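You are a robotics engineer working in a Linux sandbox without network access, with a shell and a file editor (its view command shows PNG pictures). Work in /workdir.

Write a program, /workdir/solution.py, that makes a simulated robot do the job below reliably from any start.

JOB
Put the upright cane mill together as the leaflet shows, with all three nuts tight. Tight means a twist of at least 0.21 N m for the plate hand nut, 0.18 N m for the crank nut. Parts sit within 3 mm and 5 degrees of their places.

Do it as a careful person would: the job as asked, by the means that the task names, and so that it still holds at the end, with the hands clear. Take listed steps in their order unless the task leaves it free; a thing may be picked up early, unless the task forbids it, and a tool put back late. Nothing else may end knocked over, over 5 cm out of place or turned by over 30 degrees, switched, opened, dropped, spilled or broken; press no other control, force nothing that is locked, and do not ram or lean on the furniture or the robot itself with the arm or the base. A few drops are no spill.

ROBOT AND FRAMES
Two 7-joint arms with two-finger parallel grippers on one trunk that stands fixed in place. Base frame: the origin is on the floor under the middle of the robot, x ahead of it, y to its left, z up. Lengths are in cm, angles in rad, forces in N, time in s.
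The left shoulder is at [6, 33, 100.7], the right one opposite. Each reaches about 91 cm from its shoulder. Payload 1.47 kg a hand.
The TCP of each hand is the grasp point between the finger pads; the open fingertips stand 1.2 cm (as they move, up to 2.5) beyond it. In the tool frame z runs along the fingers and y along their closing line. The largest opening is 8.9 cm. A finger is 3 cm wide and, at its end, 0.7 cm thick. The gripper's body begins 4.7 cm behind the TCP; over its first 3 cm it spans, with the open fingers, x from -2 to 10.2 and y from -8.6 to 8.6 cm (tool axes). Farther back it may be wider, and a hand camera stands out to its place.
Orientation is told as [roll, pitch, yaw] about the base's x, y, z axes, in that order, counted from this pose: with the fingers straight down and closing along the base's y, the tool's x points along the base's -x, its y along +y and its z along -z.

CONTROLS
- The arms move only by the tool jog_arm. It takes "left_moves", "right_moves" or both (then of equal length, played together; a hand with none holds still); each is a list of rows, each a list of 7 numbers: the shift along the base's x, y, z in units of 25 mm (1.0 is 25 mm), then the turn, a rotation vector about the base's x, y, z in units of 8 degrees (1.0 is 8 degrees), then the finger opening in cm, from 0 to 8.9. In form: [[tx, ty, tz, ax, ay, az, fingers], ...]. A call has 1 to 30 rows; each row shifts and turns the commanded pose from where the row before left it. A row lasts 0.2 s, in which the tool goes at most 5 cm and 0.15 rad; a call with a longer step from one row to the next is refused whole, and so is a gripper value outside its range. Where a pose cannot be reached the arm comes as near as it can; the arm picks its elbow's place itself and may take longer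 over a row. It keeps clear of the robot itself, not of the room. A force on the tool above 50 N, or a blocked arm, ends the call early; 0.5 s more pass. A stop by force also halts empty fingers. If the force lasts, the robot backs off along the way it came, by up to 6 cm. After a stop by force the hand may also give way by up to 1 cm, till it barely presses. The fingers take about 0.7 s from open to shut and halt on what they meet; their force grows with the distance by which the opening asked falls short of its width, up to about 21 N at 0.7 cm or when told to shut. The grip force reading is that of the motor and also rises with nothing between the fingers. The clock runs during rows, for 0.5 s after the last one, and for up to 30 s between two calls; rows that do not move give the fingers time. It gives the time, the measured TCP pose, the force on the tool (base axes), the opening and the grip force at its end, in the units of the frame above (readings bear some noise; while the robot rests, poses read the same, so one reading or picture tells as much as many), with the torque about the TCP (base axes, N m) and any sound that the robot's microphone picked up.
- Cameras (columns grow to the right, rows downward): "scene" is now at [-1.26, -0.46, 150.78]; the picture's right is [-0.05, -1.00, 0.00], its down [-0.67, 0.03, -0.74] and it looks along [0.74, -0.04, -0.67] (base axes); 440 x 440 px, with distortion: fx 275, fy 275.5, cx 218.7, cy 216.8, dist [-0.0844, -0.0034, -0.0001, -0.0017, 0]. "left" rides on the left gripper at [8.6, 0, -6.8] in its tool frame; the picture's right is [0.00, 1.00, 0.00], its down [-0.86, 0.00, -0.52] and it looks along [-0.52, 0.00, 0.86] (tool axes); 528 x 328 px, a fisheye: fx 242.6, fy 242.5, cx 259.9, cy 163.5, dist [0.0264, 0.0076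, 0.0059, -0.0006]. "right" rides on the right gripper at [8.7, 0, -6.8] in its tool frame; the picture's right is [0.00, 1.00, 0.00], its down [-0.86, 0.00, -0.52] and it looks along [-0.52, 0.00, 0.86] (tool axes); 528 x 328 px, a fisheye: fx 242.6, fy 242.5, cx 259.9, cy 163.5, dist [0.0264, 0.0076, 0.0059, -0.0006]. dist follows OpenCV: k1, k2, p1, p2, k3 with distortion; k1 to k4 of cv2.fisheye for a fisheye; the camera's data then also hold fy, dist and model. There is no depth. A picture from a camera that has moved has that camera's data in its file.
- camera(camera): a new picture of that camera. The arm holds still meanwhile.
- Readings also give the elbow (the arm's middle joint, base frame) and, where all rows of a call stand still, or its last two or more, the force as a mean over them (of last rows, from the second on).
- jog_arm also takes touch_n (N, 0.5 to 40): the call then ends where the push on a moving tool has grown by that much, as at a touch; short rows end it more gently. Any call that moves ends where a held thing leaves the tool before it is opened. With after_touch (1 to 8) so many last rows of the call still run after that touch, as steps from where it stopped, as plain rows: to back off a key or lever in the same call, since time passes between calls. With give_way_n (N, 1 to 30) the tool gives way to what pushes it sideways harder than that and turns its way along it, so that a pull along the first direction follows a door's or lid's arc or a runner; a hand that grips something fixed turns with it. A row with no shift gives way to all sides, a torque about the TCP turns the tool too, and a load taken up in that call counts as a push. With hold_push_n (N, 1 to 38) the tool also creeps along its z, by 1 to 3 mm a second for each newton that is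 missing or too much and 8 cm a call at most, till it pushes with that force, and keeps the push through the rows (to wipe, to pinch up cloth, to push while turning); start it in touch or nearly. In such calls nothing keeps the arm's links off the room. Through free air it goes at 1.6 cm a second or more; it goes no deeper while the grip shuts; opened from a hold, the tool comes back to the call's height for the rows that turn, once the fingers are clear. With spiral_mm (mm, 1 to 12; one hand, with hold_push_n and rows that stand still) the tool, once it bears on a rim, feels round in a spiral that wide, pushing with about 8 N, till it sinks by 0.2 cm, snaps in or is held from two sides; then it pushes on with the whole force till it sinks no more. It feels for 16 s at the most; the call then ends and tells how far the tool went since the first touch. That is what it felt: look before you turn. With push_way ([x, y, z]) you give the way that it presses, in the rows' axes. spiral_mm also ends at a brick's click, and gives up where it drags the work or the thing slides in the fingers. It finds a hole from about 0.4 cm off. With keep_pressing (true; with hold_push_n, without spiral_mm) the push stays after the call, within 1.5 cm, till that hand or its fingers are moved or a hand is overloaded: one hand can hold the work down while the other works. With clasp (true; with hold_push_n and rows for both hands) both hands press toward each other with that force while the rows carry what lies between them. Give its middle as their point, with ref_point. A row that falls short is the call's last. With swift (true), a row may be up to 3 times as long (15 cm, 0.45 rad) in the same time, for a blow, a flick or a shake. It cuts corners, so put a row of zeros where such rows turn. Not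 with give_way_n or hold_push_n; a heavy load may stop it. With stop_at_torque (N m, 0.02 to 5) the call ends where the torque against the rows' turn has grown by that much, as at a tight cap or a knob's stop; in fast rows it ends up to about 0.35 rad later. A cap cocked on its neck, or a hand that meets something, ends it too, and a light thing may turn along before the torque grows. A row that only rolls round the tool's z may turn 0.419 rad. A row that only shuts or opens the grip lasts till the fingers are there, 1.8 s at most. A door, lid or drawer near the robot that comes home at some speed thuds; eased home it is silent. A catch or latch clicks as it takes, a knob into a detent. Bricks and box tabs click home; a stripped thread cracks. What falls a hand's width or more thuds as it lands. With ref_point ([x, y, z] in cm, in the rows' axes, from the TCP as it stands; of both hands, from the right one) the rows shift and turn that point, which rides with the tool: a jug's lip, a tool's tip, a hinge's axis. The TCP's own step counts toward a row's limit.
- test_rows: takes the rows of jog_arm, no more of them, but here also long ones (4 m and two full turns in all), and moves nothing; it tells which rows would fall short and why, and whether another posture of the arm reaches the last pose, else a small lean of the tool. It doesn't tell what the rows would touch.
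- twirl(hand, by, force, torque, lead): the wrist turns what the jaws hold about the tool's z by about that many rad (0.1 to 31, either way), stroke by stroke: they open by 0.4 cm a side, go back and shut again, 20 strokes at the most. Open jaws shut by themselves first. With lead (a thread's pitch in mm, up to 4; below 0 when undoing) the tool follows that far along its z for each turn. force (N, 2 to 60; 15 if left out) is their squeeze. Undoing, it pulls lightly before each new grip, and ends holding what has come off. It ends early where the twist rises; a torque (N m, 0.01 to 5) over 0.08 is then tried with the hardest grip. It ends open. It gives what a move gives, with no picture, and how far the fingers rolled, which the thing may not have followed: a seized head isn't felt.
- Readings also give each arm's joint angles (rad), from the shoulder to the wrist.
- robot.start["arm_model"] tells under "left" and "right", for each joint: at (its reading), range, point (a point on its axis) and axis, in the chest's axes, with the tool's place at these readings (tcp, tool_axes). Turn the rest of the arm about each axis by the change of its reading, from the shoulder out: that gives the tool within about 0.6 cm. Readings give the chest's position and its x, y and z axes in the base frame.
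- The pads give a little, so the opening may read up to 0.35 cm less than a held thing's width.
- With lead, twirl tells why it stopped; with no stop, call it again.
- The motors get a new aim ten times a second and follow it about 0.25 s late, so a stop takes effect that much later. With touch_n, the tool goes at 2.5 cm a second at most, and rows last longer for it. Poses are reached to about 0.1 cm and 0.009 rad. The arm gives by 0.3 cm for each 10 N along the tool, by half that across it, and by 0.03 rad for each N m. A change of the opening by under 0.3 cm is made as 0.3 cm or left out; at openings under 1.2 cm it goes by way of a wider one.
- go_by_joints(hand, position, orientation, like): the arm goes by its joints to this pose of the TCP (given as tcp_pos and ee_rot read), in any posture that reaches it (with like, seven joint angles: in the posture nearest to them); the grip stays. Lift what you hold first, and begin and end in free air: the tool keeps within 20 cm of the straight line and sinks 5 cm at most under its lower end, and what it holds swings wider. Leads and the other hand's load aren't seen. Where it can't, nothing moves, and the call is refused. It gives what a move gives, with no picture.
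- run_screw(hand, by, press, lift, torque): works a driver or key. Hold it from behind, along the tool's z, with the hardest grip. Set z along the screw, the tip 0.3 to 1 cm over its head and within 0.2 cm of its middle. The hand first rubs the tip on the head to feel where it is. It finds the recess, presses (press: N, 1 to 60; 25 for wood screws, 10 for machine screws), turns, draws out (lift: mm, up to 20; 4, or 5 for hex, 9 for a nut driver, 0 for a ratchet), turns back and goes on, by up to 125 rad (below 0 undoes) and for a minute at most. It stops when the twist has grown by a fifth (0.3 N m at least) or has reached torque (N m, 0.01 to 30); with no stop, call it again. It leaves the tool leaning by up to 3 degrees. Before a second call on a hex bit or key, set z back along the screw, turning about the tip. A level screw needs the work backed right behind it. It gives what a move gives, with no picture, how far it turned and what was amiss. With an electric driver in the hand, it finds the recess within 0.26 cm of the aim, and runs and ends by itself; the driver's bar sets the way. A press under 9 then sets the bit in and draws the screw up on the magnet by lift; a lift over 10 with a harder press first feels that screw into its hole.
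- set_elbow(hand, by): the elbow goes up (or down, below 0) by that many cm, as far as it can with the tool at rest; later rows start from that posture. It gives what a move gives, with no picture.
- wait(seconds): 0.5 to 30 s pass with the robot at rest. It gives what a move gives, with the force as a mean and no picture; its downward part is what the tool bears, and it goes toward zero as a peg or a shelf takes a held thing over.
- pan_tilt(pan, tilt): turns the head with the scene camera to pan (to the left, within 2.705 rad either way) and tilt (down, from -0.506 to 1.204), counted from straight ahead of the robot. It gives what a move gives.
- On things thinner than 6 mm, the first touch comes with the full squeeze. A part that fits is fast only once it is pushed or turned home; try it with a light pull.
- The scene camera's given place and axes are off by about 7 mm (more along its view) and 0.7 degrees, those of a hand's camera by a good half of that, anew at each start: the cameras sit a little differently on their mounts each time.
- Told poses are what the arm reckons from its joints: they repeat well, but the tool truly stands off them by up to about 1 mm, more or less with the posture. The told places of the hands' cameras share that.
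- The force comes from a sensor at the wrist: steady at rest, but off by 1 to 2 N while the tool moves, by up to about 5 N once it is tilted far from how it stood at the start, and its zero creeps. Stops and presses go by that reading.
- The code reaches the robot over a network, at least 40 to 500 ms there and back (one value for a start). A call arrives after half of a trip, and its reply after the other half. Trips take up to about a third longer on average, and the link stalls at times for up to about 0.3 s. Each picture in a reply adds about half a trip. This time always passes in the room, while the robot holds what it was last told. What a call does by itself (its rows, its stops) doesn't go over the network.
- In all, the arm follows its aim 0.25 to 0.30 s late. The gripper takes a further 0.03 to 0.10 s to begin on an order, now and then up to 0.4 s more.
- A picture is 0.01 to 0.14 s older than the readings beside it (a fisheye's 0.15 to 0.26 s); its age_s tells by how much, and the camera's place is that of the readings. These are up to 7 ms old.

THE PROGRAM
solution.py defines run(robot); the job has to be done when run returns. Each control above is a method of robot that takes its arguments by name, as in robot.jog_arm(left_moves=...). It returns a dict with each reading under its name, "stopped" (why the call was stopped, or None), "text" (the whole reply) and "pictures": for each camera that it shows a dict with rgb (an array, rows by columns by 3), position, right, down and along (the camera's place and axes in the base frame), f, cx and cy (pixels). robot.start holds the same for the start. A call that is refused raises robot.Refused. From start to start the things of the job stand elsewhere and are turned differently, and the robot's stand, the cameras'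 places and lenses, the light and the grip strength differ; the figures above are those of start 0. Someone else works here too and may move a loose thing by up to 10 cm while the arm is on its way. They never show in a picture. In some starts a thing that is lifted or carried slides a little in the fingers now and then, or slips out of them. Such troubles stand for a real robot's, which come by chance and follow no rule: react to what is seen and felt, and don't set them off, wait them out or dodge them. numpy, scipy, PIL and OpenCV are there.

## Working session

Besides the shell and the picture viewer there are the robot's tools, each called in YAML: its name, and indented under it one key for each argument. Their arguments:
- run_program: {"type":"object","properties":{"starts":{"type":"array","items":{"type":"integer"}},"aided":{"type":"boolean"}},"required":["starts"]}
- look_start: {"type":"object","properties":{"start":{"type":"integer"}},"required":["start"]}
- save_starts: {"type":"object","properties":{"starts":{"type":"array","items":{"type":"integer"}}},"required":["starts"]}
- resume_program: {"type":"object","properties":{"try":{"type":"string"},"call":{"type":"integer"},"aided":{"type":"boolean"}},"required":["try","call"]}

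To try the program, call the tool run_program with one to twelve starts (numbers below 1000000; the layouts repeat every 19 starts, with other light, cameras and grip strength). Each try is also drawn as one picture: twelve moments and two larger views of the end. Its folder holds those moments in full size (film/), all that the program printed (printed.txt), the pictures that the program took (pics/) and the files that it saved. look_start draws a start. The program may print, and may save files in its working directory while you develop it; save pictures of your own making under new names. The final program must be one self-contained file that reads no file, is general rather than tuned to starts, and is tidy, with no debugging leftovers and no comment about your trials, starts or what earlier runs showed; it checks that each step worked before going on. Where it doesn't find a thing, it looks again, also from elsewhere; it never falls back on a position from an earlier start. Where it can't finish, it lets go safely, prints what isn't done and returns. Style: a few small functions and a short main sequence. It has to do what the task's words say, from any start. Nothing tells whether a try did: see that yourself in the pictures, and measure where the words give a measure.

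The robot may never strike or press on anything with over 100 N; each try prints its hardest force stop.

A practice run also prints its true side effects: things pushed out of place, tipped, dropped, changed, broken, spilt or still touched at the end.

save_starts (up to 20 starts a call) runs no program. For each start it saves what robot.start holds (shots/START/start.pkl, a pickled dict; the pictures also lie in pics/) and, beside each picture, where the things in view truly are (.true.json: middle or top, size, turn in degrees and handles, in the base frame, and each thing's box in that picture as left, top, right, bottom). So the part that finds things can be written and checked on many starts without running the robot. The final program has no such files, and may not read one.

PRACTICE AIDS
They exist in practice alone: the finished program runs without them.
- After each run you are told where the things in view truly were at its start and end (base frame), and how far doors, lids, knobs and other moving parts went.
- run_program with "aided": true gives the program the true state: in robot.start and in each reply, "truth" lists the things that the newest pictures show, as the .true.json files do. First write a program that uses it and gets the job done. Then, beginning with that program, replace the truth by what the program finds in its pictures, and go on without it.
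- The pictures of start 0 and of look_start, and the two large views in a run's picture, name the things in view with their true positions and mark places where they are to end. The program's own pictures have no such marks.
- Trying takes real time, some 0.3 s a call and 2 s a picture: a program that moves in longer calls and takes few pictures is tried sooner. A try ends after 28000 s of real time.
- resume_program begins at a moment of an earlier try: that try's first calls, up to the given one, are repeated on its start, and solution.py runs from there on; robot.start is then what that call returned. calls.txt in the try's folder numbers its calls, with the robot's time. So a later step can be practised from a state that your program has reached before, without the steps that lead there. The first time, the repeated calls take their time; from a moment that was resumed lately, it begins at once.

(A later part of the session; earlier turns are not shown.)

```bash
    for view in views:
        add_things(things, hand, view)
    hints = [hint for view in views for hint in fallen_in(hand, view, part, things)]
    log("hints", [(round(float(s), 2), p.round().tolist()) for s, p in sorted(hints, key=lambda h: -h[0])[:6]])
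    for _ in range(5):
        if not hints:
            break
        hint = max(hints, key=lambda hint: hint[0])[1]
        place = fallen_near(hand, part, hint, things)
        if place is not None:
            return place
        hints = [other for other in hints if apart(other[1], hint) > 2.5]
    return None


def fallen_near(hand, part, point, things):
    view = hand.look_down(point[:3] - [5, 0, 0])
    add_things(things, hand, view)
    log("near", point, [(round(float(s), 2), p.round(1).tolist()) for s, p in fallen_in(hand, view, part, things)[:3]]); truth(hand.robot, part.name, point)
    return next((place for _, place in fallen_in(hand, view, part, things) if apart(place, point) < 3), None)


def shift_fallen(hand, part, place, spot, points):
    """Take a fallen part from above and lay it down at a place."""
    low, high, radius = LYING[part].sections[0]
    hand.opening, ground = 2 * radius + 1.4, place[:3] - radius * UP
    ways = [(on([*ground, place[3]], [along, 0, max(0.6, radius - 0.9)]), wrap(place[3] + skew, 180), tilt,
             abs(along) / 10 + abs(skew) / 25 + abs(tilt - 10) / 200 + np.random.rand() / 2)
            for along in (0, low / 2, high / 2) for skew in (0, -20, 20) for tilt in (20, 0, -20)]
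    tips, heading, tilt, _ = max(ways, key=lambda way: worth(hand, *way[:3], points) - way[3])
    log("shift", tips, heading, tilt, worth(hand, tips, heading, tilt, points))
    hand.travel(tips + (radius + 2.5) * UP, heading, tilt)
    grasp(hand, part.name, 2 * radius, tips, ground)
    glide(hand, spot, wrap(spot[3] + 180 * (abs(wrap(place[3] - heading)) > 90)), points)
    hand.lower(spot[:3] - 1.5 * UP)
    hand.release(1.6)


def stand_up(hand, part, place, home, points):
    """Take a fallen part with the fingers aslant and swing it upright, onto the table or into its hole in the rack."""
    _, slope, sections = LYING[part]
    radius, foot = sections[0][2], min(section[0] for section in sections)
    tips = on(place, [-0.7, 0, max(1.1 - radius, -0.7)])
    hand.opening = 2 * radius + 1.6
    hand.travel(tips + 4.5 * UP, wrap(place[3]), -40)
    grasp(hand, part.name, 2 * radius, tips, on(place, [foot, 0, foot * sin(slope)]))
    ground = hand.table(hand.point())
    hand.rise(ground[2] + 5, step=0.8)
    hand.go(hand.table(place) + 5 * UP, hand.base[3], 50 - slope, swing=5)
    if part in RINGS or not home:
        hand.lower(hand.table(place) - 0.5 * UP)
    else:
        carry(hand, home[0] + 2 * UP, hand.heading, points)
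        push_home(hand, part, home[0], 2)
    hand.release(2.4)


def recover(hand, part, home):
    """If such a part has fallen over, bring it to a free place before the mill, top first, and stand it up."""
    things = []
    place = seek_fallen(hand, part, things)
    points = posts(hand, things)
    free = [hand.table(hand.mill([-15, y, 0])) for y in (0, 4, -4, 8, -8, 12 * hand.side, 16 * hand.side)]
    spot = np.append(max(free, key=lambda spot: min(5.5, apart(points, spot).min())), -160 * hand.side)
    for count in range(8):
        if place is None:
            return
        if apart(place, spot) > 2 or abs(wrap(place[3] - spot[3])) > 17 and count % 3 < 2:
            shift_fallen(hand, part, place, spot, points)
        else:
            place[3] = spot[3] + np.clip(wrap(place[3] - spot[3], 180), -10, 10)
            stand_up(hand, part, place, home, points)
        place = fallen_near(hand, part, spot, list(things))


E
cat > src/5_steps.py <<'E'
# ---------------------------------------------------------------- the steps

def fit_ring(hand, ring, seat, mouth, heading):
    """Slip a ring into the socket, or over the end, at the height mouth. A sleeve is let go above the gears."""
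    foot = seat + 2.3 * UP * (ring is SLEEVE)
    depth = hand.base[2] + mouth - foot[2]
    carry(hand, foot + depth * UP, heading, take_ring(hand, ring))
    check_hold(hand, ring, 0)
    push_home(hand, ring, foot, depth)


def fit_guide(hand, guide, seat):
    place, points = survey(hand, guide)[0]
    place = look_closer(hand, guide, place, 0, 5)
    last = -90 if round(place[3] / 90) % 4 in (1, 2) else 0
    hand.opening = 3
    hand.go(place[:3] + 5 * UP, wrap(place[3] + last))
    take(hand, guide, place)
    carry(hand, seat + 1.6 * UP, hand.base[3] + last, points)
    check_hold(hand, guide, hand.base[3])
    push_home(hand, guide, seat, 1.6)


def take_roller(hand, driving):
    """Take a roller; the driving one is told by feeling for its long shaft. Gives a tooth's yaw and the posts."""
    for gear, points in sorted(survey(hand, ROLLER), key=lambda found: -found[0][1]):
        hand.opening = WIDE
        gear = look_closer(hand, ROLLER, gear, 0, 8.5)
        teeth = tooth_yaw(hand.look(), gear)
        hand.opening = 3
        hand.go(gear[:3] + 8.5 * UP)
        hand.go(gear[:3] + 3.8 * UP, step=1)
        has_shaft = hand.grip(0) > 0.4
        hand.grip(3)
        if has_shaft == driving:
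            take(hand, ROLLER, gear)
            return teeth, points
    raise Trouble("the roller that comes next is not to be seen")


def fit_roller(hand, roller, seat):
    """A side roller is turned so that its teeth meet the gaps of the driving roller's gear."""
    driving, wanted = apart(seat, hand.base) < 1, hand.base[3] + 90
    if not driving:
        gear = look_closer(hand, roller, np.array([*hand.base[:2], seat[2] + roller.height, 0]), 0, 9)
        wanted = 2 * bearing(seat - gear[:3]) - tooth_yaw(hand.look(), gear) + TOOTH / 2
    teeth, points = take_roller(hand, driving)
    carry(hand, seat + (7.2 if driving else 2) * UP, wrap(wanted - teeth + 5, TOOTH) - 5, points)
    check_hold(hand, roller, 0)
    push_home(hand, roller, seat, 2)


def fit_plate(hand, plate, seat):
    place, points = survey(hand, plate)[0]
    place = look_closer(hand, plate, place, place[3] - 90, 7)
    hand.opening = 3
    hand.go(on(place, RIB + 4 * UP), place[3] - 90)
    take(hand, plate, place, RIB)
    carry(hand, hand.mill(SHAFT_TOP * UP), hand.base[3] - 90, points)
    askew = check_hold(hand, plate, hand.base[3]) - hand.base[3]
    hand.go(hand.point(hand.aim), hand.heading - askew)
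    push_home(hand, plate, seat, hand.base[2] + SHAFT_TOP - seat[2])


def twist(hand, axis):
    """The torque on the tool about an upright axis, in N m."""
    return hand.read("ft_torque")[2] + np.cross(hand.read("tcp_pos") - axis, hand.read("contact_force"))[2] / 100


def take_new_grip(hand, nut, seat):
    hand.grip(nut.width + 1.1)
    hand.go(seat, STROKE[0], step=1)
    idle = twist(hand, seat)
    if hand.grip(0) < nut.width - 0.45:
        raise Trouble(f"the {nut.name} is not on its thread")
    return idle


def wrench(hand, nut, seat):
    """Turn on slowly while the fingers ride over the nut's corners; gives the twist that it bore."""
    idle, felt = take_new_grip(hand, nut, seat), []
    for heading in STROKE[0] - np.arange(5, 100, 5):
        hand.move(seat, heading, swing=1.5)
        felt.append(twist(hand, seat))
    hand.release()
    felt = felt - np.linspace(idle, twist(hand, seat), len(felt))
    log("wrench", felt)
    return np.sort(felt)[-3]


def tighten(hand, nut, seat):
    """Run a nut down its thread, stroke by stroke, till it has twice borne more than the twist asked for."""
    hand.opening = nut.width + 1.1
    hand.travel(seat + 4 * UP, STROKE[0], nut.tilt)
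    hand.rider = FINGERTIP - nut.hold * UP @ attitude(0, nut.tilt)
    for stroke in range(32):
        take_new_grip(hand, nut, seat)
        stiff = hand.move(seat - 0.1 * UP, STROKE[1], stop_at_torque=0.2)
        if stiff: log("stroke", stroke)
        if (stiff or stroke > 18) and all(wrench(hand, nut, seat) > 1.15 * TIGHT[nut] for _ in range(2)):
            return
    raise Trouble(f"the {nut.name} does not get tight")


def fetch_crank(hand, place, points):
    """Bring the crank by its knob to a free place, with its arm pointing away."""
    knob = on(place, KNOB - 2.2 * UP)
    hand.opening = 4
    hand.travel(knob + 4 * UP, max(range(-40, 41, 10), key=lambda heading: worth(hand, knob, heading, 30, points)), 30)
    seen = fit(hand.look(), OUTLINES[CRANK], place, 0.5)
    if seen.quality < 0.35:
        raise Trouble("the crank is no longer where it was")
    knob = on(seen.place, KNOB - 2.2 * UP)
    grasp(hand, CRANK.name, CRANK.width, knob, hand.table(knob))
    free = [hand.table(hand.mill([-5, y, 0])) for y in (-21, -29, -37)]
    spot = max(free, key=lambda spot: min(8, *(apart(points, spot - [x, 0, 0]).min() for x in (0, 4, 8))))
    hand.rise(spot[2] + 4.2, step=0.8)
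    hand.go(spot + 4.2 * UP)
    hand.go(spot + 4.2 * UP, np.clip(hand.heading - wrap(place[3]), -90, 110))
    hand.lower(spot - 0.3 * UP)
    hand.release()


def fit_crank(hand, crank, seat):
    for _ in range(3):
        place, points = survey(hand, crank)[0]
        hand.opening, place[3] = 3.8, wrap(place[3])
        if abs(place[3]) < 60 and worth(hand, on(place, [2.8, 0, -0.5]), place[3], crank.tilt, points) > 0.5:
            break
        fetch_crank(hand, place, points)
    hand.opening = WIDE
    place = look_closer(hand, crank, place, place[3], 6)
    hand.opening = 3.8
    hand.go(on(place, [2.8, 0, 6]), place[3])
    take(hand, crank, place, [2.8, 0, 0])
    glide(hand, hand.mill([-12, -14, 0]), hand.base[3], points)
    hand.rise(seat[2] + 4.5)
    hand.go(seat + 4.5 * UP)
    check_hold(hand, crank, hand.heading)
    hand.go(seat + 3.6 * UP, step=1)
    for heading in -10, 10, -25, 25, -45, 45, 0:
        hand.lower([*hand.point()[:2], seat[2] - 0.2])
        log("crank", hand.point() - seat)
        if hand.point()[2] < seat[2] + 0.35:
            return
        if hand.point()[2] > seat[2] + 1.8:
            feel_round(hand, 4)
        else:
            hand.move(hand.point(), heading, swing=3, hold_push_n=3, push_way=[0, 0, -1])
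    raise Trouble("the crank does not go onto its square")


def turn_crank(hand, crank, seat, yaw):
    """Turn the mounted crank by its arm to a yaw in the mill's axes."""
    place = sits(hand, crank, seat)
    if place is None:
        raise Trouble("the crank is not seen on its shaft")
    hand.opening, tips = 3.8, on(place, [3.7, 0, crank.hold - crank.height])
    hand.travel(tips + 3 * UP, place[3], crank.tilt)
    grasp(hand, crank.name, crank.width - 0.1, tips, seat)
    hand.taken_from = None
    if hand.move(seat, hand.base[3] + yaw, swing=4):
        raise Trouble("the crank does not turn")


def tighten_crank_nut(hand, nut, seat, helper):
    """The helper forks its fingers loosely round the crank's knob, so that the rollers cannot turn along."""
    knob = helper.mill(turn(KNOB_HELD_AT) @ KNOB, CRANK_TOP - 1.6)
    hand.park()
    helper.opening = 5
    helper.go(knob + [-8, 14, 6], -80, 85)
    try:
        helper.go(knob + [0, 8, 0], -85)
        helper.go(knob + [0, -1.2, 0], step=1)
        if helper.grip(0) < 1.8:
            raise Trouble("the crank's knob is not between the fingers")
        helper.grip(2.7)
        tighten(hand, nut, seat)
    finally:
        helper.grip(5)
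        helper.go(helper.point() + [0, 10, 1])
        helper.go(knob + [-8, 14, 6], 0, 31)
        helper.park()


def leaflet(left, right):
    """The steps, as (hand, part, its foot's seat in the mill's axes, what to do)."""
    top, crank = PLATE_TOP * UP, (CRANK_TOP - CRANK.height) * UP
    return [*[(right, BUSH, socket - 1.2 * UP, partial(fit_ring, mouth=0, heading=0)) for socket in SOCKETS],
            (left, GUIDE, GUIDE_SOCKET - 1.6 * UP, fit_guide),
            *[(left, ROLLER, socket - UP, fit_roller) for socket in SOCKETS],
            *[(right, SLEEVE, stud, partial(fit_ring, mouth=STUD_TOP, heading=20)) for stud in STUDS],
            (left, PLATE, top - UP, fit_plate),
            (right, BUSH, top - 1.2 * UP, partial(fit_ring, mouth=SHAFT_TOP, heading=0)),
            *[(right, BUSH, socket + top - 1.2 * UP, partial(fit_ring, mouth=JOURNAL_TOP, heading=80))
              for socket in SOCKETS[1:]],
            *[step for stud in STUDS for step in [
                (right, HAND_NUT, stud + top + 0.7 * UP, partial(fit_ring, mouth=STUD_TOP, heading=60)),
                (right, HAND_NUT, stud + top, tighten)]],
            (right, CRANK, crank, fit_crank),
            (right, CRANK, crank, partial(turn_crank, yaw=KNOB_HELD_AT)),
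            (right, CRANK_NUT, (CRANK_TOP + 0.58) * UP, partial(fit_ring, mouth=SHAFT_TOP, heading=85)),
            (right, CRANK_NUT, CRANK_TOP * UP, partial(tighten_crank_nut, helper=left)),
            (right, CRANK, crank, partial(turn_crank, yaw=0.5))]


def attempt(hand, part, seat, do):
    """Do a step and see that the part sits. After a mishap, get clear, pick up what fell and begin anew."""
    is_new, home = all(kind is not part or np.linalg.norm(face[:3] - seat - part.height * UP) > 1
                       for kind, face in hand.fitted), None
    for count in range(9):
        try:
            log("STEP", part.name, count, hand.robot.n)
            face = None
            if count:
                put_back(hand)
            if count and is_new:
                face = sits(hand, part, seat)
                if face is None and part in LYING:
                    recover(hand, part, home)
            if face is None:
                do(hand, part, seat)
                hand.release()
                face = sits(hand, part, seat)
            if face is None:
                raise Trouble(f"the {part.name} is not seen in its seat")
            return hand.fitted.append((part, face))
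        except (Trouble, hand.robot.Refused) as trouble:
            print(f"{part.name}: {trouble}"[:70])
            log("TROUBLE", trouble, hand.robot.n)
            home = home or hand.taken_from
    raise Trouble(f"the {part.name} could not be fitted")


def assemble(robot):
    fitted = []
    left, right = Hand(robot, "left", fitted), Hand(robot, "right", fitted)
    for hand in right, left:
        hand.swing([52, 28 * hand.side, 100], 0, 31)
    calibrate(right, find_base(right))
    calibrate(left, right.base)
    for hand, steps in itertools.groupby(leaflet(left, right), key=lambda step: step[0]):
        for _, part, seat, do in steps:
            attempt(hand, part, hand.mill(seat), do)
        hand.park()

E
python3 - <<'E'
p='/workdir/src/1_head.py';s=open(p).read()
s=s.replace("GUIDE_SOCKET = np.array([-3.9, 0, 0])","GUIDE_SOCKET, SPOUT = np.array([-3.9, 0, 0]), np.array([-8, 0, 0])")
s=s.replace("WIDE = 8.9\n","WIDE, ABOVE = 8.9, 20.0\nSTROKE, KNOB_HELD_AT = (95, -35), 85\n")
s=s.replace("RINGS = BUSH, SLEEVE, HAND_NUT, CRANK_NUT\n","RINGS = BUSH, SLEEVE, HAND_NUT, CRANK_NUT\nTIGHT = {HAND_NUT: 0.21, CRANK_NUT: 0.18}\n")
open(p,'w').write(s)
p='/workdir/src/2_vision.py';s=open(p).read()
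s=s.replace("def ring_at(view, ring, point):","def ring_at(view, ring, point, reach=0.35):").replace("bore = fit(view, circle(ring.bore), point)","bore = fit(view, circle(ring.bore), point, reach)")
open(p,'w').write(s)
p='/workdir/dev/devtail.py';s=open(p).read()
s=s.replace("class Spy:","CODE={BUSH:'b',SLEEVE:'s',HAND_NUT:'n',CRANK_NUT:'k',GUIDE:'g',ROLLER:'r',PLATE:'p',CRANK:'c'}\nclass Spy:")
s=s.replace("""o or '',*extra)""","""o or '',*extra,*(['q',r[h+'_joint angles']] if name[0]=='g' or abs(r[h+'_joint angles'][0])>1.3 else []))""")
open(p,'w').write(s)
E
cat > dev/t8.py <<'E'
exec(open('/workdir/dev/off.py').read())
import time
for f,part in [('018_start35/pics/268_left',ROLLER),('018_start35/pics/216_left',ROLLER),('018_start41/pics/168_left',GUIDE),('018_start41/pics/183_left',GUIDE),('018_start37/pics/220_left',GUIDE),('018_start37/pics/514_right',BUSH),('018_start37/pics/511_right',BUSH),('018_start40/pics/097_right',BUSH),('018_start40/pics/101_right',BUSH),('018_start40/pics/430_right',BUSH),('018_start40/pics/101_right',SLEEVE),('018_start40/pics/101_right',HAND_NUT),('017_start38/pics/166_left',ROLLER),('017_start24/pics/169_left',ROLLER),('017_start38/pics/166_left',GUIDE)]:
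    v=View(load(f'runs/{f}.png'),np.zeros(6));c=np.array([*v.eye[:2],74]);t=time.time()
    r=find_rings(v,c,26)
    print(f,part.name,[(round(float(s),2),p.round(1).tolist()) for s,p in find_fallen(v,part,c,20) if all(apart(p,q)>1.6 for _,q in r)][:3],round(time.time()-t,1))
E
python3 dev/t8.py; ./tr.sh runs/018_start29 "sleeve is no longer" 3 2 150
```

```text
018_start35/pics/268_left roller [(0.59, [56.8, -14.6, 76.3, 88.0]), (0.56, [56.9, -13.2, 76.3, 88.0]), (0.56, [57.0, -12.3, 76.3, 264.0])] 0.9
018_start35/pics/216_left roller [] 0.8
018_start41/pics/168_left cane guide [(0.66, [60.6, -5.8, 74.7, 264.0]), (0.61, [60.8, -4.8, 74.7, 80.0])] 0.8
018_start41/pics/183_left cane guide [(0.61, [60.7, -5.6, 74.7, 256.0]), (0.56, [61.2, -3.6, 74.7, 72.0])] 0.8
018_start37/pics/220_left cane guide [(0.55, [60.3, -8.3, 74.7, 280.0]), (0.55, [59.9, -6.2, 74.7, 96.0])] 0.8
018_start37/pics/514_right bush [(0.87, [74.1, -22.0, 75.3, 112.0])] 0.8
018_start37/pics/511_right bush [(0.63, [74.3, -22.2, 75.3, 352.0])] 0.8
018_start40/pics/097_right bush [(0.87, [59.5, -12.9, 75.3, 112.0])] 0.8
018_start40/pics/101_right bush [(0.87, [59.6, -12.9, 75.3, 104.0])] 0.8
018_start40/pics/430_right bush [(0.75, [60.0, -13.0, 75.3, 0.0]), (0.58, [51.9, 11.4, 75.3, 152.0])] 0.8
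018_start40/pics/101_right spacer sleeve [(0.7, [58.0, -42.0, 75.1, 96.0])] 0.8
018_start40/pics/101_right plate hand nut [(0.58, [62.1, -4.2, 75.5, 0.0]), (0.58, [62.1, -4.1, 75.5, 0.0])] 0.8
017_start38/pics/166_left roller [] 0.8
017_start24/pics/169_left roller [] 0.8
017_start38/pics/166_left cane guide [] 0.8
  #296 r t512.0 [67.55 -45.51 98.39] [0.0 0.351 3.138] F[0.2 -0.4 0.7] w3.41 
  #297 r t514.1 [67.51 -45.46 86.17] [0.002 0.347 3.138] F[0.3 -0.6 1.0] w3.41 
  #298 camera right
TROUBLE the spacer sleeve is no longer where it was 298
--
  #306 r t527.9 [67.59 -45.58 98.37] [0.002 0.349 -3.138] F[0.5 -0.6 1.4] w3.41 
  #307 r t529.9 [67.54 -45.58 86.21] [0.005 0.349 -3.138] F[0.0 -0.6 1.0] w3.41 
  #308 camera right
TROUBLE the spacer sleeve is no longer where it was 308
```

```bash
cd /workdir && cat build.sh && wc -l src/*.py dev/*.py && cat src/1_head.py
```

```text
#!/bin/sh
cd /workdir; cat src/*.py dev/devtail.py dev/exp.py > solution.py; python3 -m py_compile solution.py
   83 src/1_head.py
  240 src/2_vision.py
  197 src/3_hand.py
  265 src/4_handling.py
  246 src/5_steps.py
   24 dev/ba.py
   29 dev/base0.py
   33 dev/devtail.py
   20 dev/exp.py
   57 dev/exp_crank.py
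   43 dev/exp_cranknut.py
   17 dev/exp_full.py
    8 dev/meas.py
   17 dev/meas2.py
   13 dev/off.py
   18 dev/plot.py
   13 dev/t2.py
   13 dev/t3.py
    5 dev/t4.py
    8 dev/t5.py
   20 dev/t6.py
   13 dev/t7.py
    6 dev/t8.py
   37 dev/t_find.py
   75 dev/vis0.py
 1500 total
"""Assemble the upright cane mill in the leaflet's order.

Lengths are in cm and angles in degrees. A place is [x, y, z, yaw] in the base frame.
"""
import itertools
from collections import namedtuple
from functools import partial

import cv2
import numpy as np
from scipy.ndimage import maximum_filter, median_filter
from scipy.optimize import least_squares
from scipy.spatial.transform import Rotation

# The mill, counted from the mouth of the driving roller's socket; x points away from the spout.
SOCKETS = np.array([[0, 0, 0], [-3.214, -3.83, 0], [-3.214, 3.83, 0]])
STUDS = np.array([[-0.6, 7.82, 0], [-0.6, -7.82, 0]])
GUIDE_SOCKET, SPOUT = np.array([-3.9, 0, 0]), np.array([-8, 0, 0])
BASE_HEIGHT, PLATE_TOP, JOURNAL_TOP, STUD_TOP, CRANK_TOP, SHAFT_TOP = 3.4, 9.0, 10.1, 10.6, 12.6, 13.8
RIB, KNOB, TOOTH = np.array([-3.5, 0, 0]), np.array([7.6, 0, 4.2]), 360 / 14

# A part is located by its upper face, height above its foot. It is held at hold above its foot, across its width.
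Part = namedtuple("Part", "name height hold width tilt bore")
BUSH = Part("bush", 2.2, 1.6, 2.64, 10, 0.5)
SLEEVE = Part("spacer sleeve", 8.0, 6.2, 2.2, 20, 0.445)
HAND_NUT = Part("plate hand nut", 1.9, 1.0, 3.0, 20, 0.41)
CRANK_NUT = Part("crank nut", 1.7, 0.9, 2.66, 20, 0.31)
GUIDE = Part("cane guide", 7.8, 5.4, 1.35, 14, None)
ROLLER = Part("roller", 8.5, 9.3, 1.0, 20, None)
PLATE = Part("top plate", 1.0, 1.75, 1.0, 20, None)
CRANK = Part("crank", 1.2, 0.7, 2.4, 20, None)
RINGS = BUSH, SLEEVE, HAND_NUT, CRANK_NUT
TIGHT = {HAND_NUT: 0.21, CRANK_NUT: 0.18}

# A fallen part: its colour, the slope of its axis, and its sections (from, to, radius) counted from where it is held.
Lying = namedtuple("Lying", "colour slope sections")
LYING = {BUSH: Lying("brass", 18, [(-0.6, 0.6, 1.32), (-1.7, -0.6, 0.9)]),
         SLEEVE: Lying("black", 0, [(-4.5, 3.5, 1.1)]),
         HAND_NUT: Lying("black", 0, [(-0.95, 0.95, 1.5)]),
         CRANK_NUT: Lying("brass", 0, [(-0.85, 0.85, 1.33)]),
         GUIDE: Lying("steel", 0, [(-3.4, 2.8, 0.69), (-5, -3.4, 0.42)]),
         ROLLER: Lying("wood", 4, [(-2.8, 2.8, 2.3), (2.8, 3.7, 2.6), (-4.8, 6.3, 0.5)])}

UP = np.array([0.0, 0.0, 1.0])
FINGERTIP = np.array([0.0, 0.0, 2.45])
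WIDE, ABOVE = 8.9, 20.0
STROKE, KNOB_HELD_AT = (95, -35), 85


class Trouble(Exception):
    """A step did not work."""


def turn(degrees, axis="z"):
    return Rotation.from_euler(axis, degrees, degrees=True).as_matrix()


def attitude(heading, tilt):
    """Tool axes with the camera on the side of the heading and the fingers leaning that way."""
    return turn(heading + 180) @ turn(tilt, "y") @ np.diag([-1.0, 1.0, -1.0])


def on(place, offset):
    """Points given in a thing's own axes, in the base frame."""
    return place[:3] + np.asarray(offset, float) @ turn(place[3]).T


def bearing(vector):
    return np.degrees(np.arctan2(vector[1], vector[0]))


def wrap(angle, period=360):
    return (angle + period / 2) % period - period / 2


def sin(degrees):
    return np.sin(np.radians(degrees))


def apart(a, b):
    return np.linalg.norm(np.asarray(a)[..., :2] - np.asarray(b)[..., :2], axis=-1)
```

```bash
cd /workdir && cat src/2_vision.py
```

```text
# ---------------------------------------------------------------- seeing

class View:
    """A hand camera's picture; mount is the camera's shift and turn from its told pose."""

    def __init__(self, picture, mount):
        self.picture, self.rgb = picture, picture["rgb"].astype(np.float32)
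        self.mounted(mount)

    def mounted(self, mount):
        told = Rotation.from_matrix(np.column_stack([self.picture[k] for k in ("right", "down", "along")]))
        self.eye = self.picture["position"] + told.apply(mount[:3])
        self.axes = (told * Rotation.from_rotvec(mount[3:])).as_matrix()
        return self

    def pixel(self, points):
        p = self.picture
        q = (np.asarray(points, float) - self.eye) @ self.axes
        off = np.hypot(q[..., 0], q[..., 1]) + 1e-12
        angle = np.arctan2(off, q[..., 2])
        bent = angle * np.polyval([*p["dist"][::-1], 1], angle ** 2)
        return q[..., :2] * (bent / off)[..., None] * [p["f"], p["fy"]] + [p["cx"], p["cy"]]

    def colour(self, points):
        uv = self.pixel(points).astype(np.float32)
        grid = uv if uv.ndim == 3 else uv.reshape(1, -1, 2)
        rgb = cv2.remap(self.rgb, grid, None, cv2.INTER_CUBIC)
        return np.clip(rgb, 0, 255).reshape(*uv.shape[:-1], 3)

    def at_height(self, point, z):
        """Where the line of sight through a point meets a level."""
        ray = point[:3] - self.eye
        return self.eye + ray * (z - self.eye[2]) / ray[2]


def circle(radius, centres=((0, 0, 0),), hole=True, count=48):
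    """An outline: edge points and, for each, the way to its brighter side."""
    angles = np.arange(count) * 2 * np.pi / count
    out = np.column_stack([np.cos(angles), np.sin(angles), 0 * angles])
    return np.hstack([[c + radius * out, out if hole else -out] for c in centres])


def polygon(corners, hole=False):
    """The outline of a polygon whose corners run anticlockwise."""
    corners = np.array([[*c, 0] for c in corners], float)
    edges = []
    for a, b in zip(corners, np.roll(corners, -1, 0)):
        length = np.linalg.norm(b - a)
        inward = np.cross(UP, b - a) / length
        edges += [(a + s * (b - a), -inward if hole else inward) for s in np.linspace(0.2, 0.8, 4 + int(3 * length))]
    return np.array(edges).transpose(1, 0, 2)


CASTING = circle(0.95, SOCKETS)
GEAR = circle(2.17, hole=False, count=84)
GUIDE_TOP = polygon([(-0.67, -0.65), (0.42, -0.65), (0.78, 0), (0.42, 0.65), (-0.67, 0.65)])
CRANK_ARM = polygon([(0, -1.22), (6, -0.95), (6, 0.95), (0, 1.22)])
CRANK_ARM = CRANK_ARM[:, abs(CRANK_ARM[1, :, 1]) > 0.5]
CRANK_HOLE = polygon([(-0.43, -0.43), (0.43, -0.43), (0.43, 0.43), (-0.43, 0.43)], hole=True)
OUTLINES = {PLATE: CASTING, ROLLER: GEAR, GUIDE: GUIDE_TOP, CRANK: np.hstack([CRANK_ARM, CRANK_HOLE, CRANK_HOLE])}

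Fit = namedtuple("Fit", "place swell quality")


def edge_offsets(view, points, normals, reach, any_edge=False):
    """How far along each normal the edge lies, and whether there is a clear one."""
    steps = np.arange(-reach, reach + 0.01, 0.02)
    light = (view.colour(points[:, None] + normals[:, None] * steps[:, None]) / 255) ** 2
    slope = cv2.GaussianBlur(np.diff(light, axis=1), (9, 1), 2)
    slope = np.linalg.norm(slope if any_edge else slope.clip(0), axis=2)
    peak = slope.max(1)
    weight = np.clip(slope - 0.6 * peak[:, None], 0, None)
    offsets = weight @ (steps[:-1] + 0.01) / (weight.sum(1) + 1e-12)
    clear = (peak > 0.12 * np.percentile(peak, 75)) & (peak > 0.012 * light.max((1, 2)) + 1e-4)
    return offsets, clear & (abs(offsets) < 0.85 * reach)


def fit(view, outline, place, reach=0.35):
    """Slide and turn a level outline onto the edges in the picture."""
    place, swell = np.array([*place, 0.0][:4], float), 0.0
    for span in (reach, min(reach, 0.28), min(reach, 0.22)):
        arms, normals = outline @ turn(place[3]).T
        offsets, clear = edge_offsets(view, place[:3] + arms + swell * normals, normals, span)
        model = np.column_stack([normals[:, :2], np.cross(arms, normals)[:, 2], np.ones(len(arms))])
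        weight = clear * 1.0
        for scale in (0.3, 0.15, 0.08, 0.05, 0.04, 0.04):
            step = np.linalg.lstsq(model * weight[:, None], offsets * weight, rcond=1e-3)[0]
            miss = offsets - model @ step
            weight = clear / (1 + (miss / scale) ** 2)
        place += [step[0], step[1], 0, np.degrees(step[2])]
        swell += step[3]
    return Fit(place, swell, np.mean(clear & (abs(miss) < 0.06)))


def level_grid(centre, half):
    steps = np.arange(-half, half, 0.1)
    return np.stack(np.meshgrid(steps, steps, [0.0], indexing="ij"), -1)[:, :, 0] + centre[:3]


def peaks(grid, score, least):
    """The points of a grid where a score peaks; best first."""
    found = (score == maximum_filter(score, 15)) & (score > least)
    return grid[found][np.argsort(-score[found])][:60]


def spots(view, centre, half, core, rim):
    """Points on a level that are darker than all round at the distance rim."""
    grid = level_grid(centre, half)
    image = np.log(view.colour(grid)[..., 0] + 15)
    smooth = cv2.GaussianBlur(image, (0, 0), 1.2)
    around = [np.roll(smooth, np.rint(10 * p[:2]).astype(int), (0, 1)) for p in circle(rim, count=12)[0]]
    return peaks(grid, np.sort(around, axis=0)[1] - cv2.GaussianBlur(image, (0, 0), 4 * core), 0.18)


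def is_red(rgb):
    return (rgb[..., 0] > 1.25 * rgb[..., 1]) & (rgb[..., 0] - rgb[..., 1] > 2 * (rgb[..., 1] - rgb[..., 2]))


def colour_round(view, centre, radius):
    return np.median(view.colour(centre[:3] + circle(radius)[0]), axis=0)


def rim_seen(view, radius, centre, slack, hole=False):
    """The share of a rim, on the side where no flank shows, that lies where it should."""
    points, normals = circle(radius, [centre[:3]], not hole)
    far = np.argsort(normals @ (view.eye - centre[:3]))[:24]
    offsets, clear = edge_offsets(view, points[far], normals[far], 0.45, any_edge=True)
    return np.mean(clear & (abs(offsets) < slack))


def ring_at(view, ring, point, reach=0.35):
    """The fit of a ring's bore near a point, if bore and rim are both as wide as they should be."""
    bore = fit(view, circle(ring.bore), point, reach)
    if bore.quality > 0.6 and abs(bore.swell) < 0.12 and rim_seen(view, ring.width / 2, bore.place, 0.17) > 0.6:
        return bore
    return None


def find_rings(view, centre, half):
    """Bushes, sleeves and nuts that stand on the table round a point of it, as (part, place)."""
    found = []
    for level, flank, rings in (2, 0.1, (BUSH, CRANK_NUT, HAND_NUT)), (8, 0.25, (SLEEVE,)):
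        for point in spots(view, centre + level * UP, half, 0.4, 0.85):
            red, green, blue = face = colour_round(view, point, 0.85)
            alike = np.linalg.norm(view.colour(point + circle(2.1)[0]) - face, axis=1) < 12 + 0.17 * red
            if alike.mean() > flank or not 0.6 * red < green < 1.25 * red:
                continue
            brass = red > 175 or blue < 0.6 * red
            bores = {ring: ring_at(view, ring, view.at_height(point, centre[2] + ring.height))
                     for ring in rings if brass == (ring in (BUSH, CRANK_NUT))}
            found += [(abs(bore.swell), ring, bore.place) for ring, bore in bores.items() if bore]
    kept = []
    for _, ring, place in sorted(found, key=lambda guess: guess[0]):
        if all(apart(view.at_height(place, other[2]), other) > 1 for _, other in kept):
            kept.append((ring, place))
    return kept


def find_casting(view, z, base):
    """The base or the top plate, by its three sockets; their spacing tells its height."""
    found = spots(view, np.array([*view.eye[:2], z]), 32, 0.9, 1.45)
    found = [fit(view, circle(0.95), p, 0.5) for p in found if is_red(colour_round(view, p, 1.45))]
    found = [complex(*f.place[:2]) for f in found if f.quality > 0.6 and abs(f.swell) < 0.25]
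    pattern = SOCKETS[:, 0] + 1j * SOCKETS[:, 1]
    for trio in itertools.permutations(found, 3):
        scale, origin = np.polyfit(pattern, trio, 1)
        if not 0.75 < abs(scale) < 1.3 or abs(scale * pattern + origin - trio).max() > 0.2:
            continue
        rear = view.eye + (np.array([origin.real, origin.imag, z]) - view.eye) / abs(scale)
        place = np.array([*rear, np.degrees(np.angle(scale))])
        corners = view.colour(on(place, [[-5, 8, 0], [-5, -8, 0], [-6.3, 3, 0], [-6.3, -3, 0]]))
        if (is_red(corners).sum() >= 3) == base:
            return place
    return None


def crank_at(view, point, outline):
    """The place of the crank whose hole is near a point, if it is there."""
    arms = {yaw: view.colour(on([*point[:3], yaw], CRANK_ARM[0] * 0.7)) for yaw in range(-180, 180, 4)}
    yaw = max(arms, key=lambda yaw: arms[yaw].min(1).mean())
    crank = fit(view, outline, [*point[:3], yaw])
    steel = arms[yaw].min(1) > 0.7 * arms[yaw].max(1) + 10
    return crank.place if crank.quality > 0.55 and abs(crank.swell) < 0.2 and steel.mean() > 0.6 else None


def find_crank(view, centre, half):
    """The crank on the table round a point of it, as a list of one (part, place) or none."""
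    found = (crank_at(view, point, OUTLINES[CRANK]) for point in spots(view, centre + CRANK.height * UP, half, 0.4, 0.85))
    return [(CRANK, place) for place in found if place is not None][:1]


def find_steel(view, part, centre, half):
    """Rollers, by their gears, or the guide, by its top, on the level of a point."""
    core, yaws, least = (2.2, [0], 0.4) if part is ROLLER else (0.7, range(-180, 180, 30), 0.7)
    grid = level_grid(centre, half)
    rgb = view.colour(grid)
    steel = (2 * rgb.min(2) - rgb.max(2)).clip(0)
    radii = apart(level_grid(UP, 3), UP)
    inside, outside = radii < core, abs(radii - core - 0.4) < 0.4
    score = cv2.filter2D(steel, -1, inside / inside.sum() - outside / outside.sum())
    found = [max((fit(view, OUTLINES[part], [*p, yaw]) for yaw in yaws), key=lambda f: f.quality)
             for p in peaks(grid, score, 35)[:16]]
    return [f.place for f in found if f.quality > least and abs(f.swell) < 0.12]


def tooth_yaw(view, gear):
    """The direction of one of a gear's teeth."""
    points, out = circle(2.42, [gear[:3]], count=168)
    rgb = view.colour(points)
    teeth = np.linalg.norm(rgb - median_filter(rgb, (13, 1), mode="wrap"), axis=1)
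    return np.degrees(np.angle(teeth @ (out[:, 0] + 1j * out[:, 1]) ** 14)) / 14


def materials(rgb):
    """Masks of the parts' colours, and of all that is neither the green table nor a red casting."""
    red, green, blue = np.moveaxis(rgb, -1, 0)
    table = (green > 1.2 * red) & (blue > 1.1 * red)
    light = np.median(np.append(green[table], 100))
    brass = (blue < 0.62 * green) & (red > 0.75 * green)
    return {"brass": brass, "wood": brass & (red > 1.45 * green), "black": (rgb.max(-1) < 0.75 * light) & ~brass,
            "steel": rgb.min(-1) > np.maximum(0.7 * rgb.max(-1), 0.7 * light),
            "any": ~(table & (green > 0.55 * light)) & ~is_red(rgb)}


def find_fallen(view, part, centre, half):
    """Where a part may lie on its side round a point of the ground, as (score, place); yaw is toward its top."""
    colour, _, sections = LYING[part]
    grid = level_grid(centre + sections[0][2] * UP, half)
    masks, scores = materials(view.colour(grid)), []
    for yaw in range(0, 360, 8):
        along, across, _ = np.moveaxis(level_grid(0 * UP, 7) @ turn(yaw), -1, 0)
        blocks = [(low < along) & (along < high) & (abs(across) < radius) for low, high, radius in sections]
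        inside = np.any(blocks, axis=0).astype(np.float32)
        margin = cv2.dilate(inside, cv2.getStructuringElement(cv2.MORPH_ELLIPSE, (11, 11))) - inside
        scores.append(cv2.filter2D(np.float32(masks["any"]), -1, inside / inside.sum() - margin / margin.sum())
                      * cv2.filter2D(np.float32(masks[colour]), -1, 1.5 * blocks[0] / blocks[0].sum()).clip(0, 1))
    scored = np.dstack([grid, 8 * np.argmax(scores, axis=0), np.max(scores, axis=0)])
    return [(found[4], found[:4]) for found in peaks(scored, scored[..., 4], 0.5)]
```

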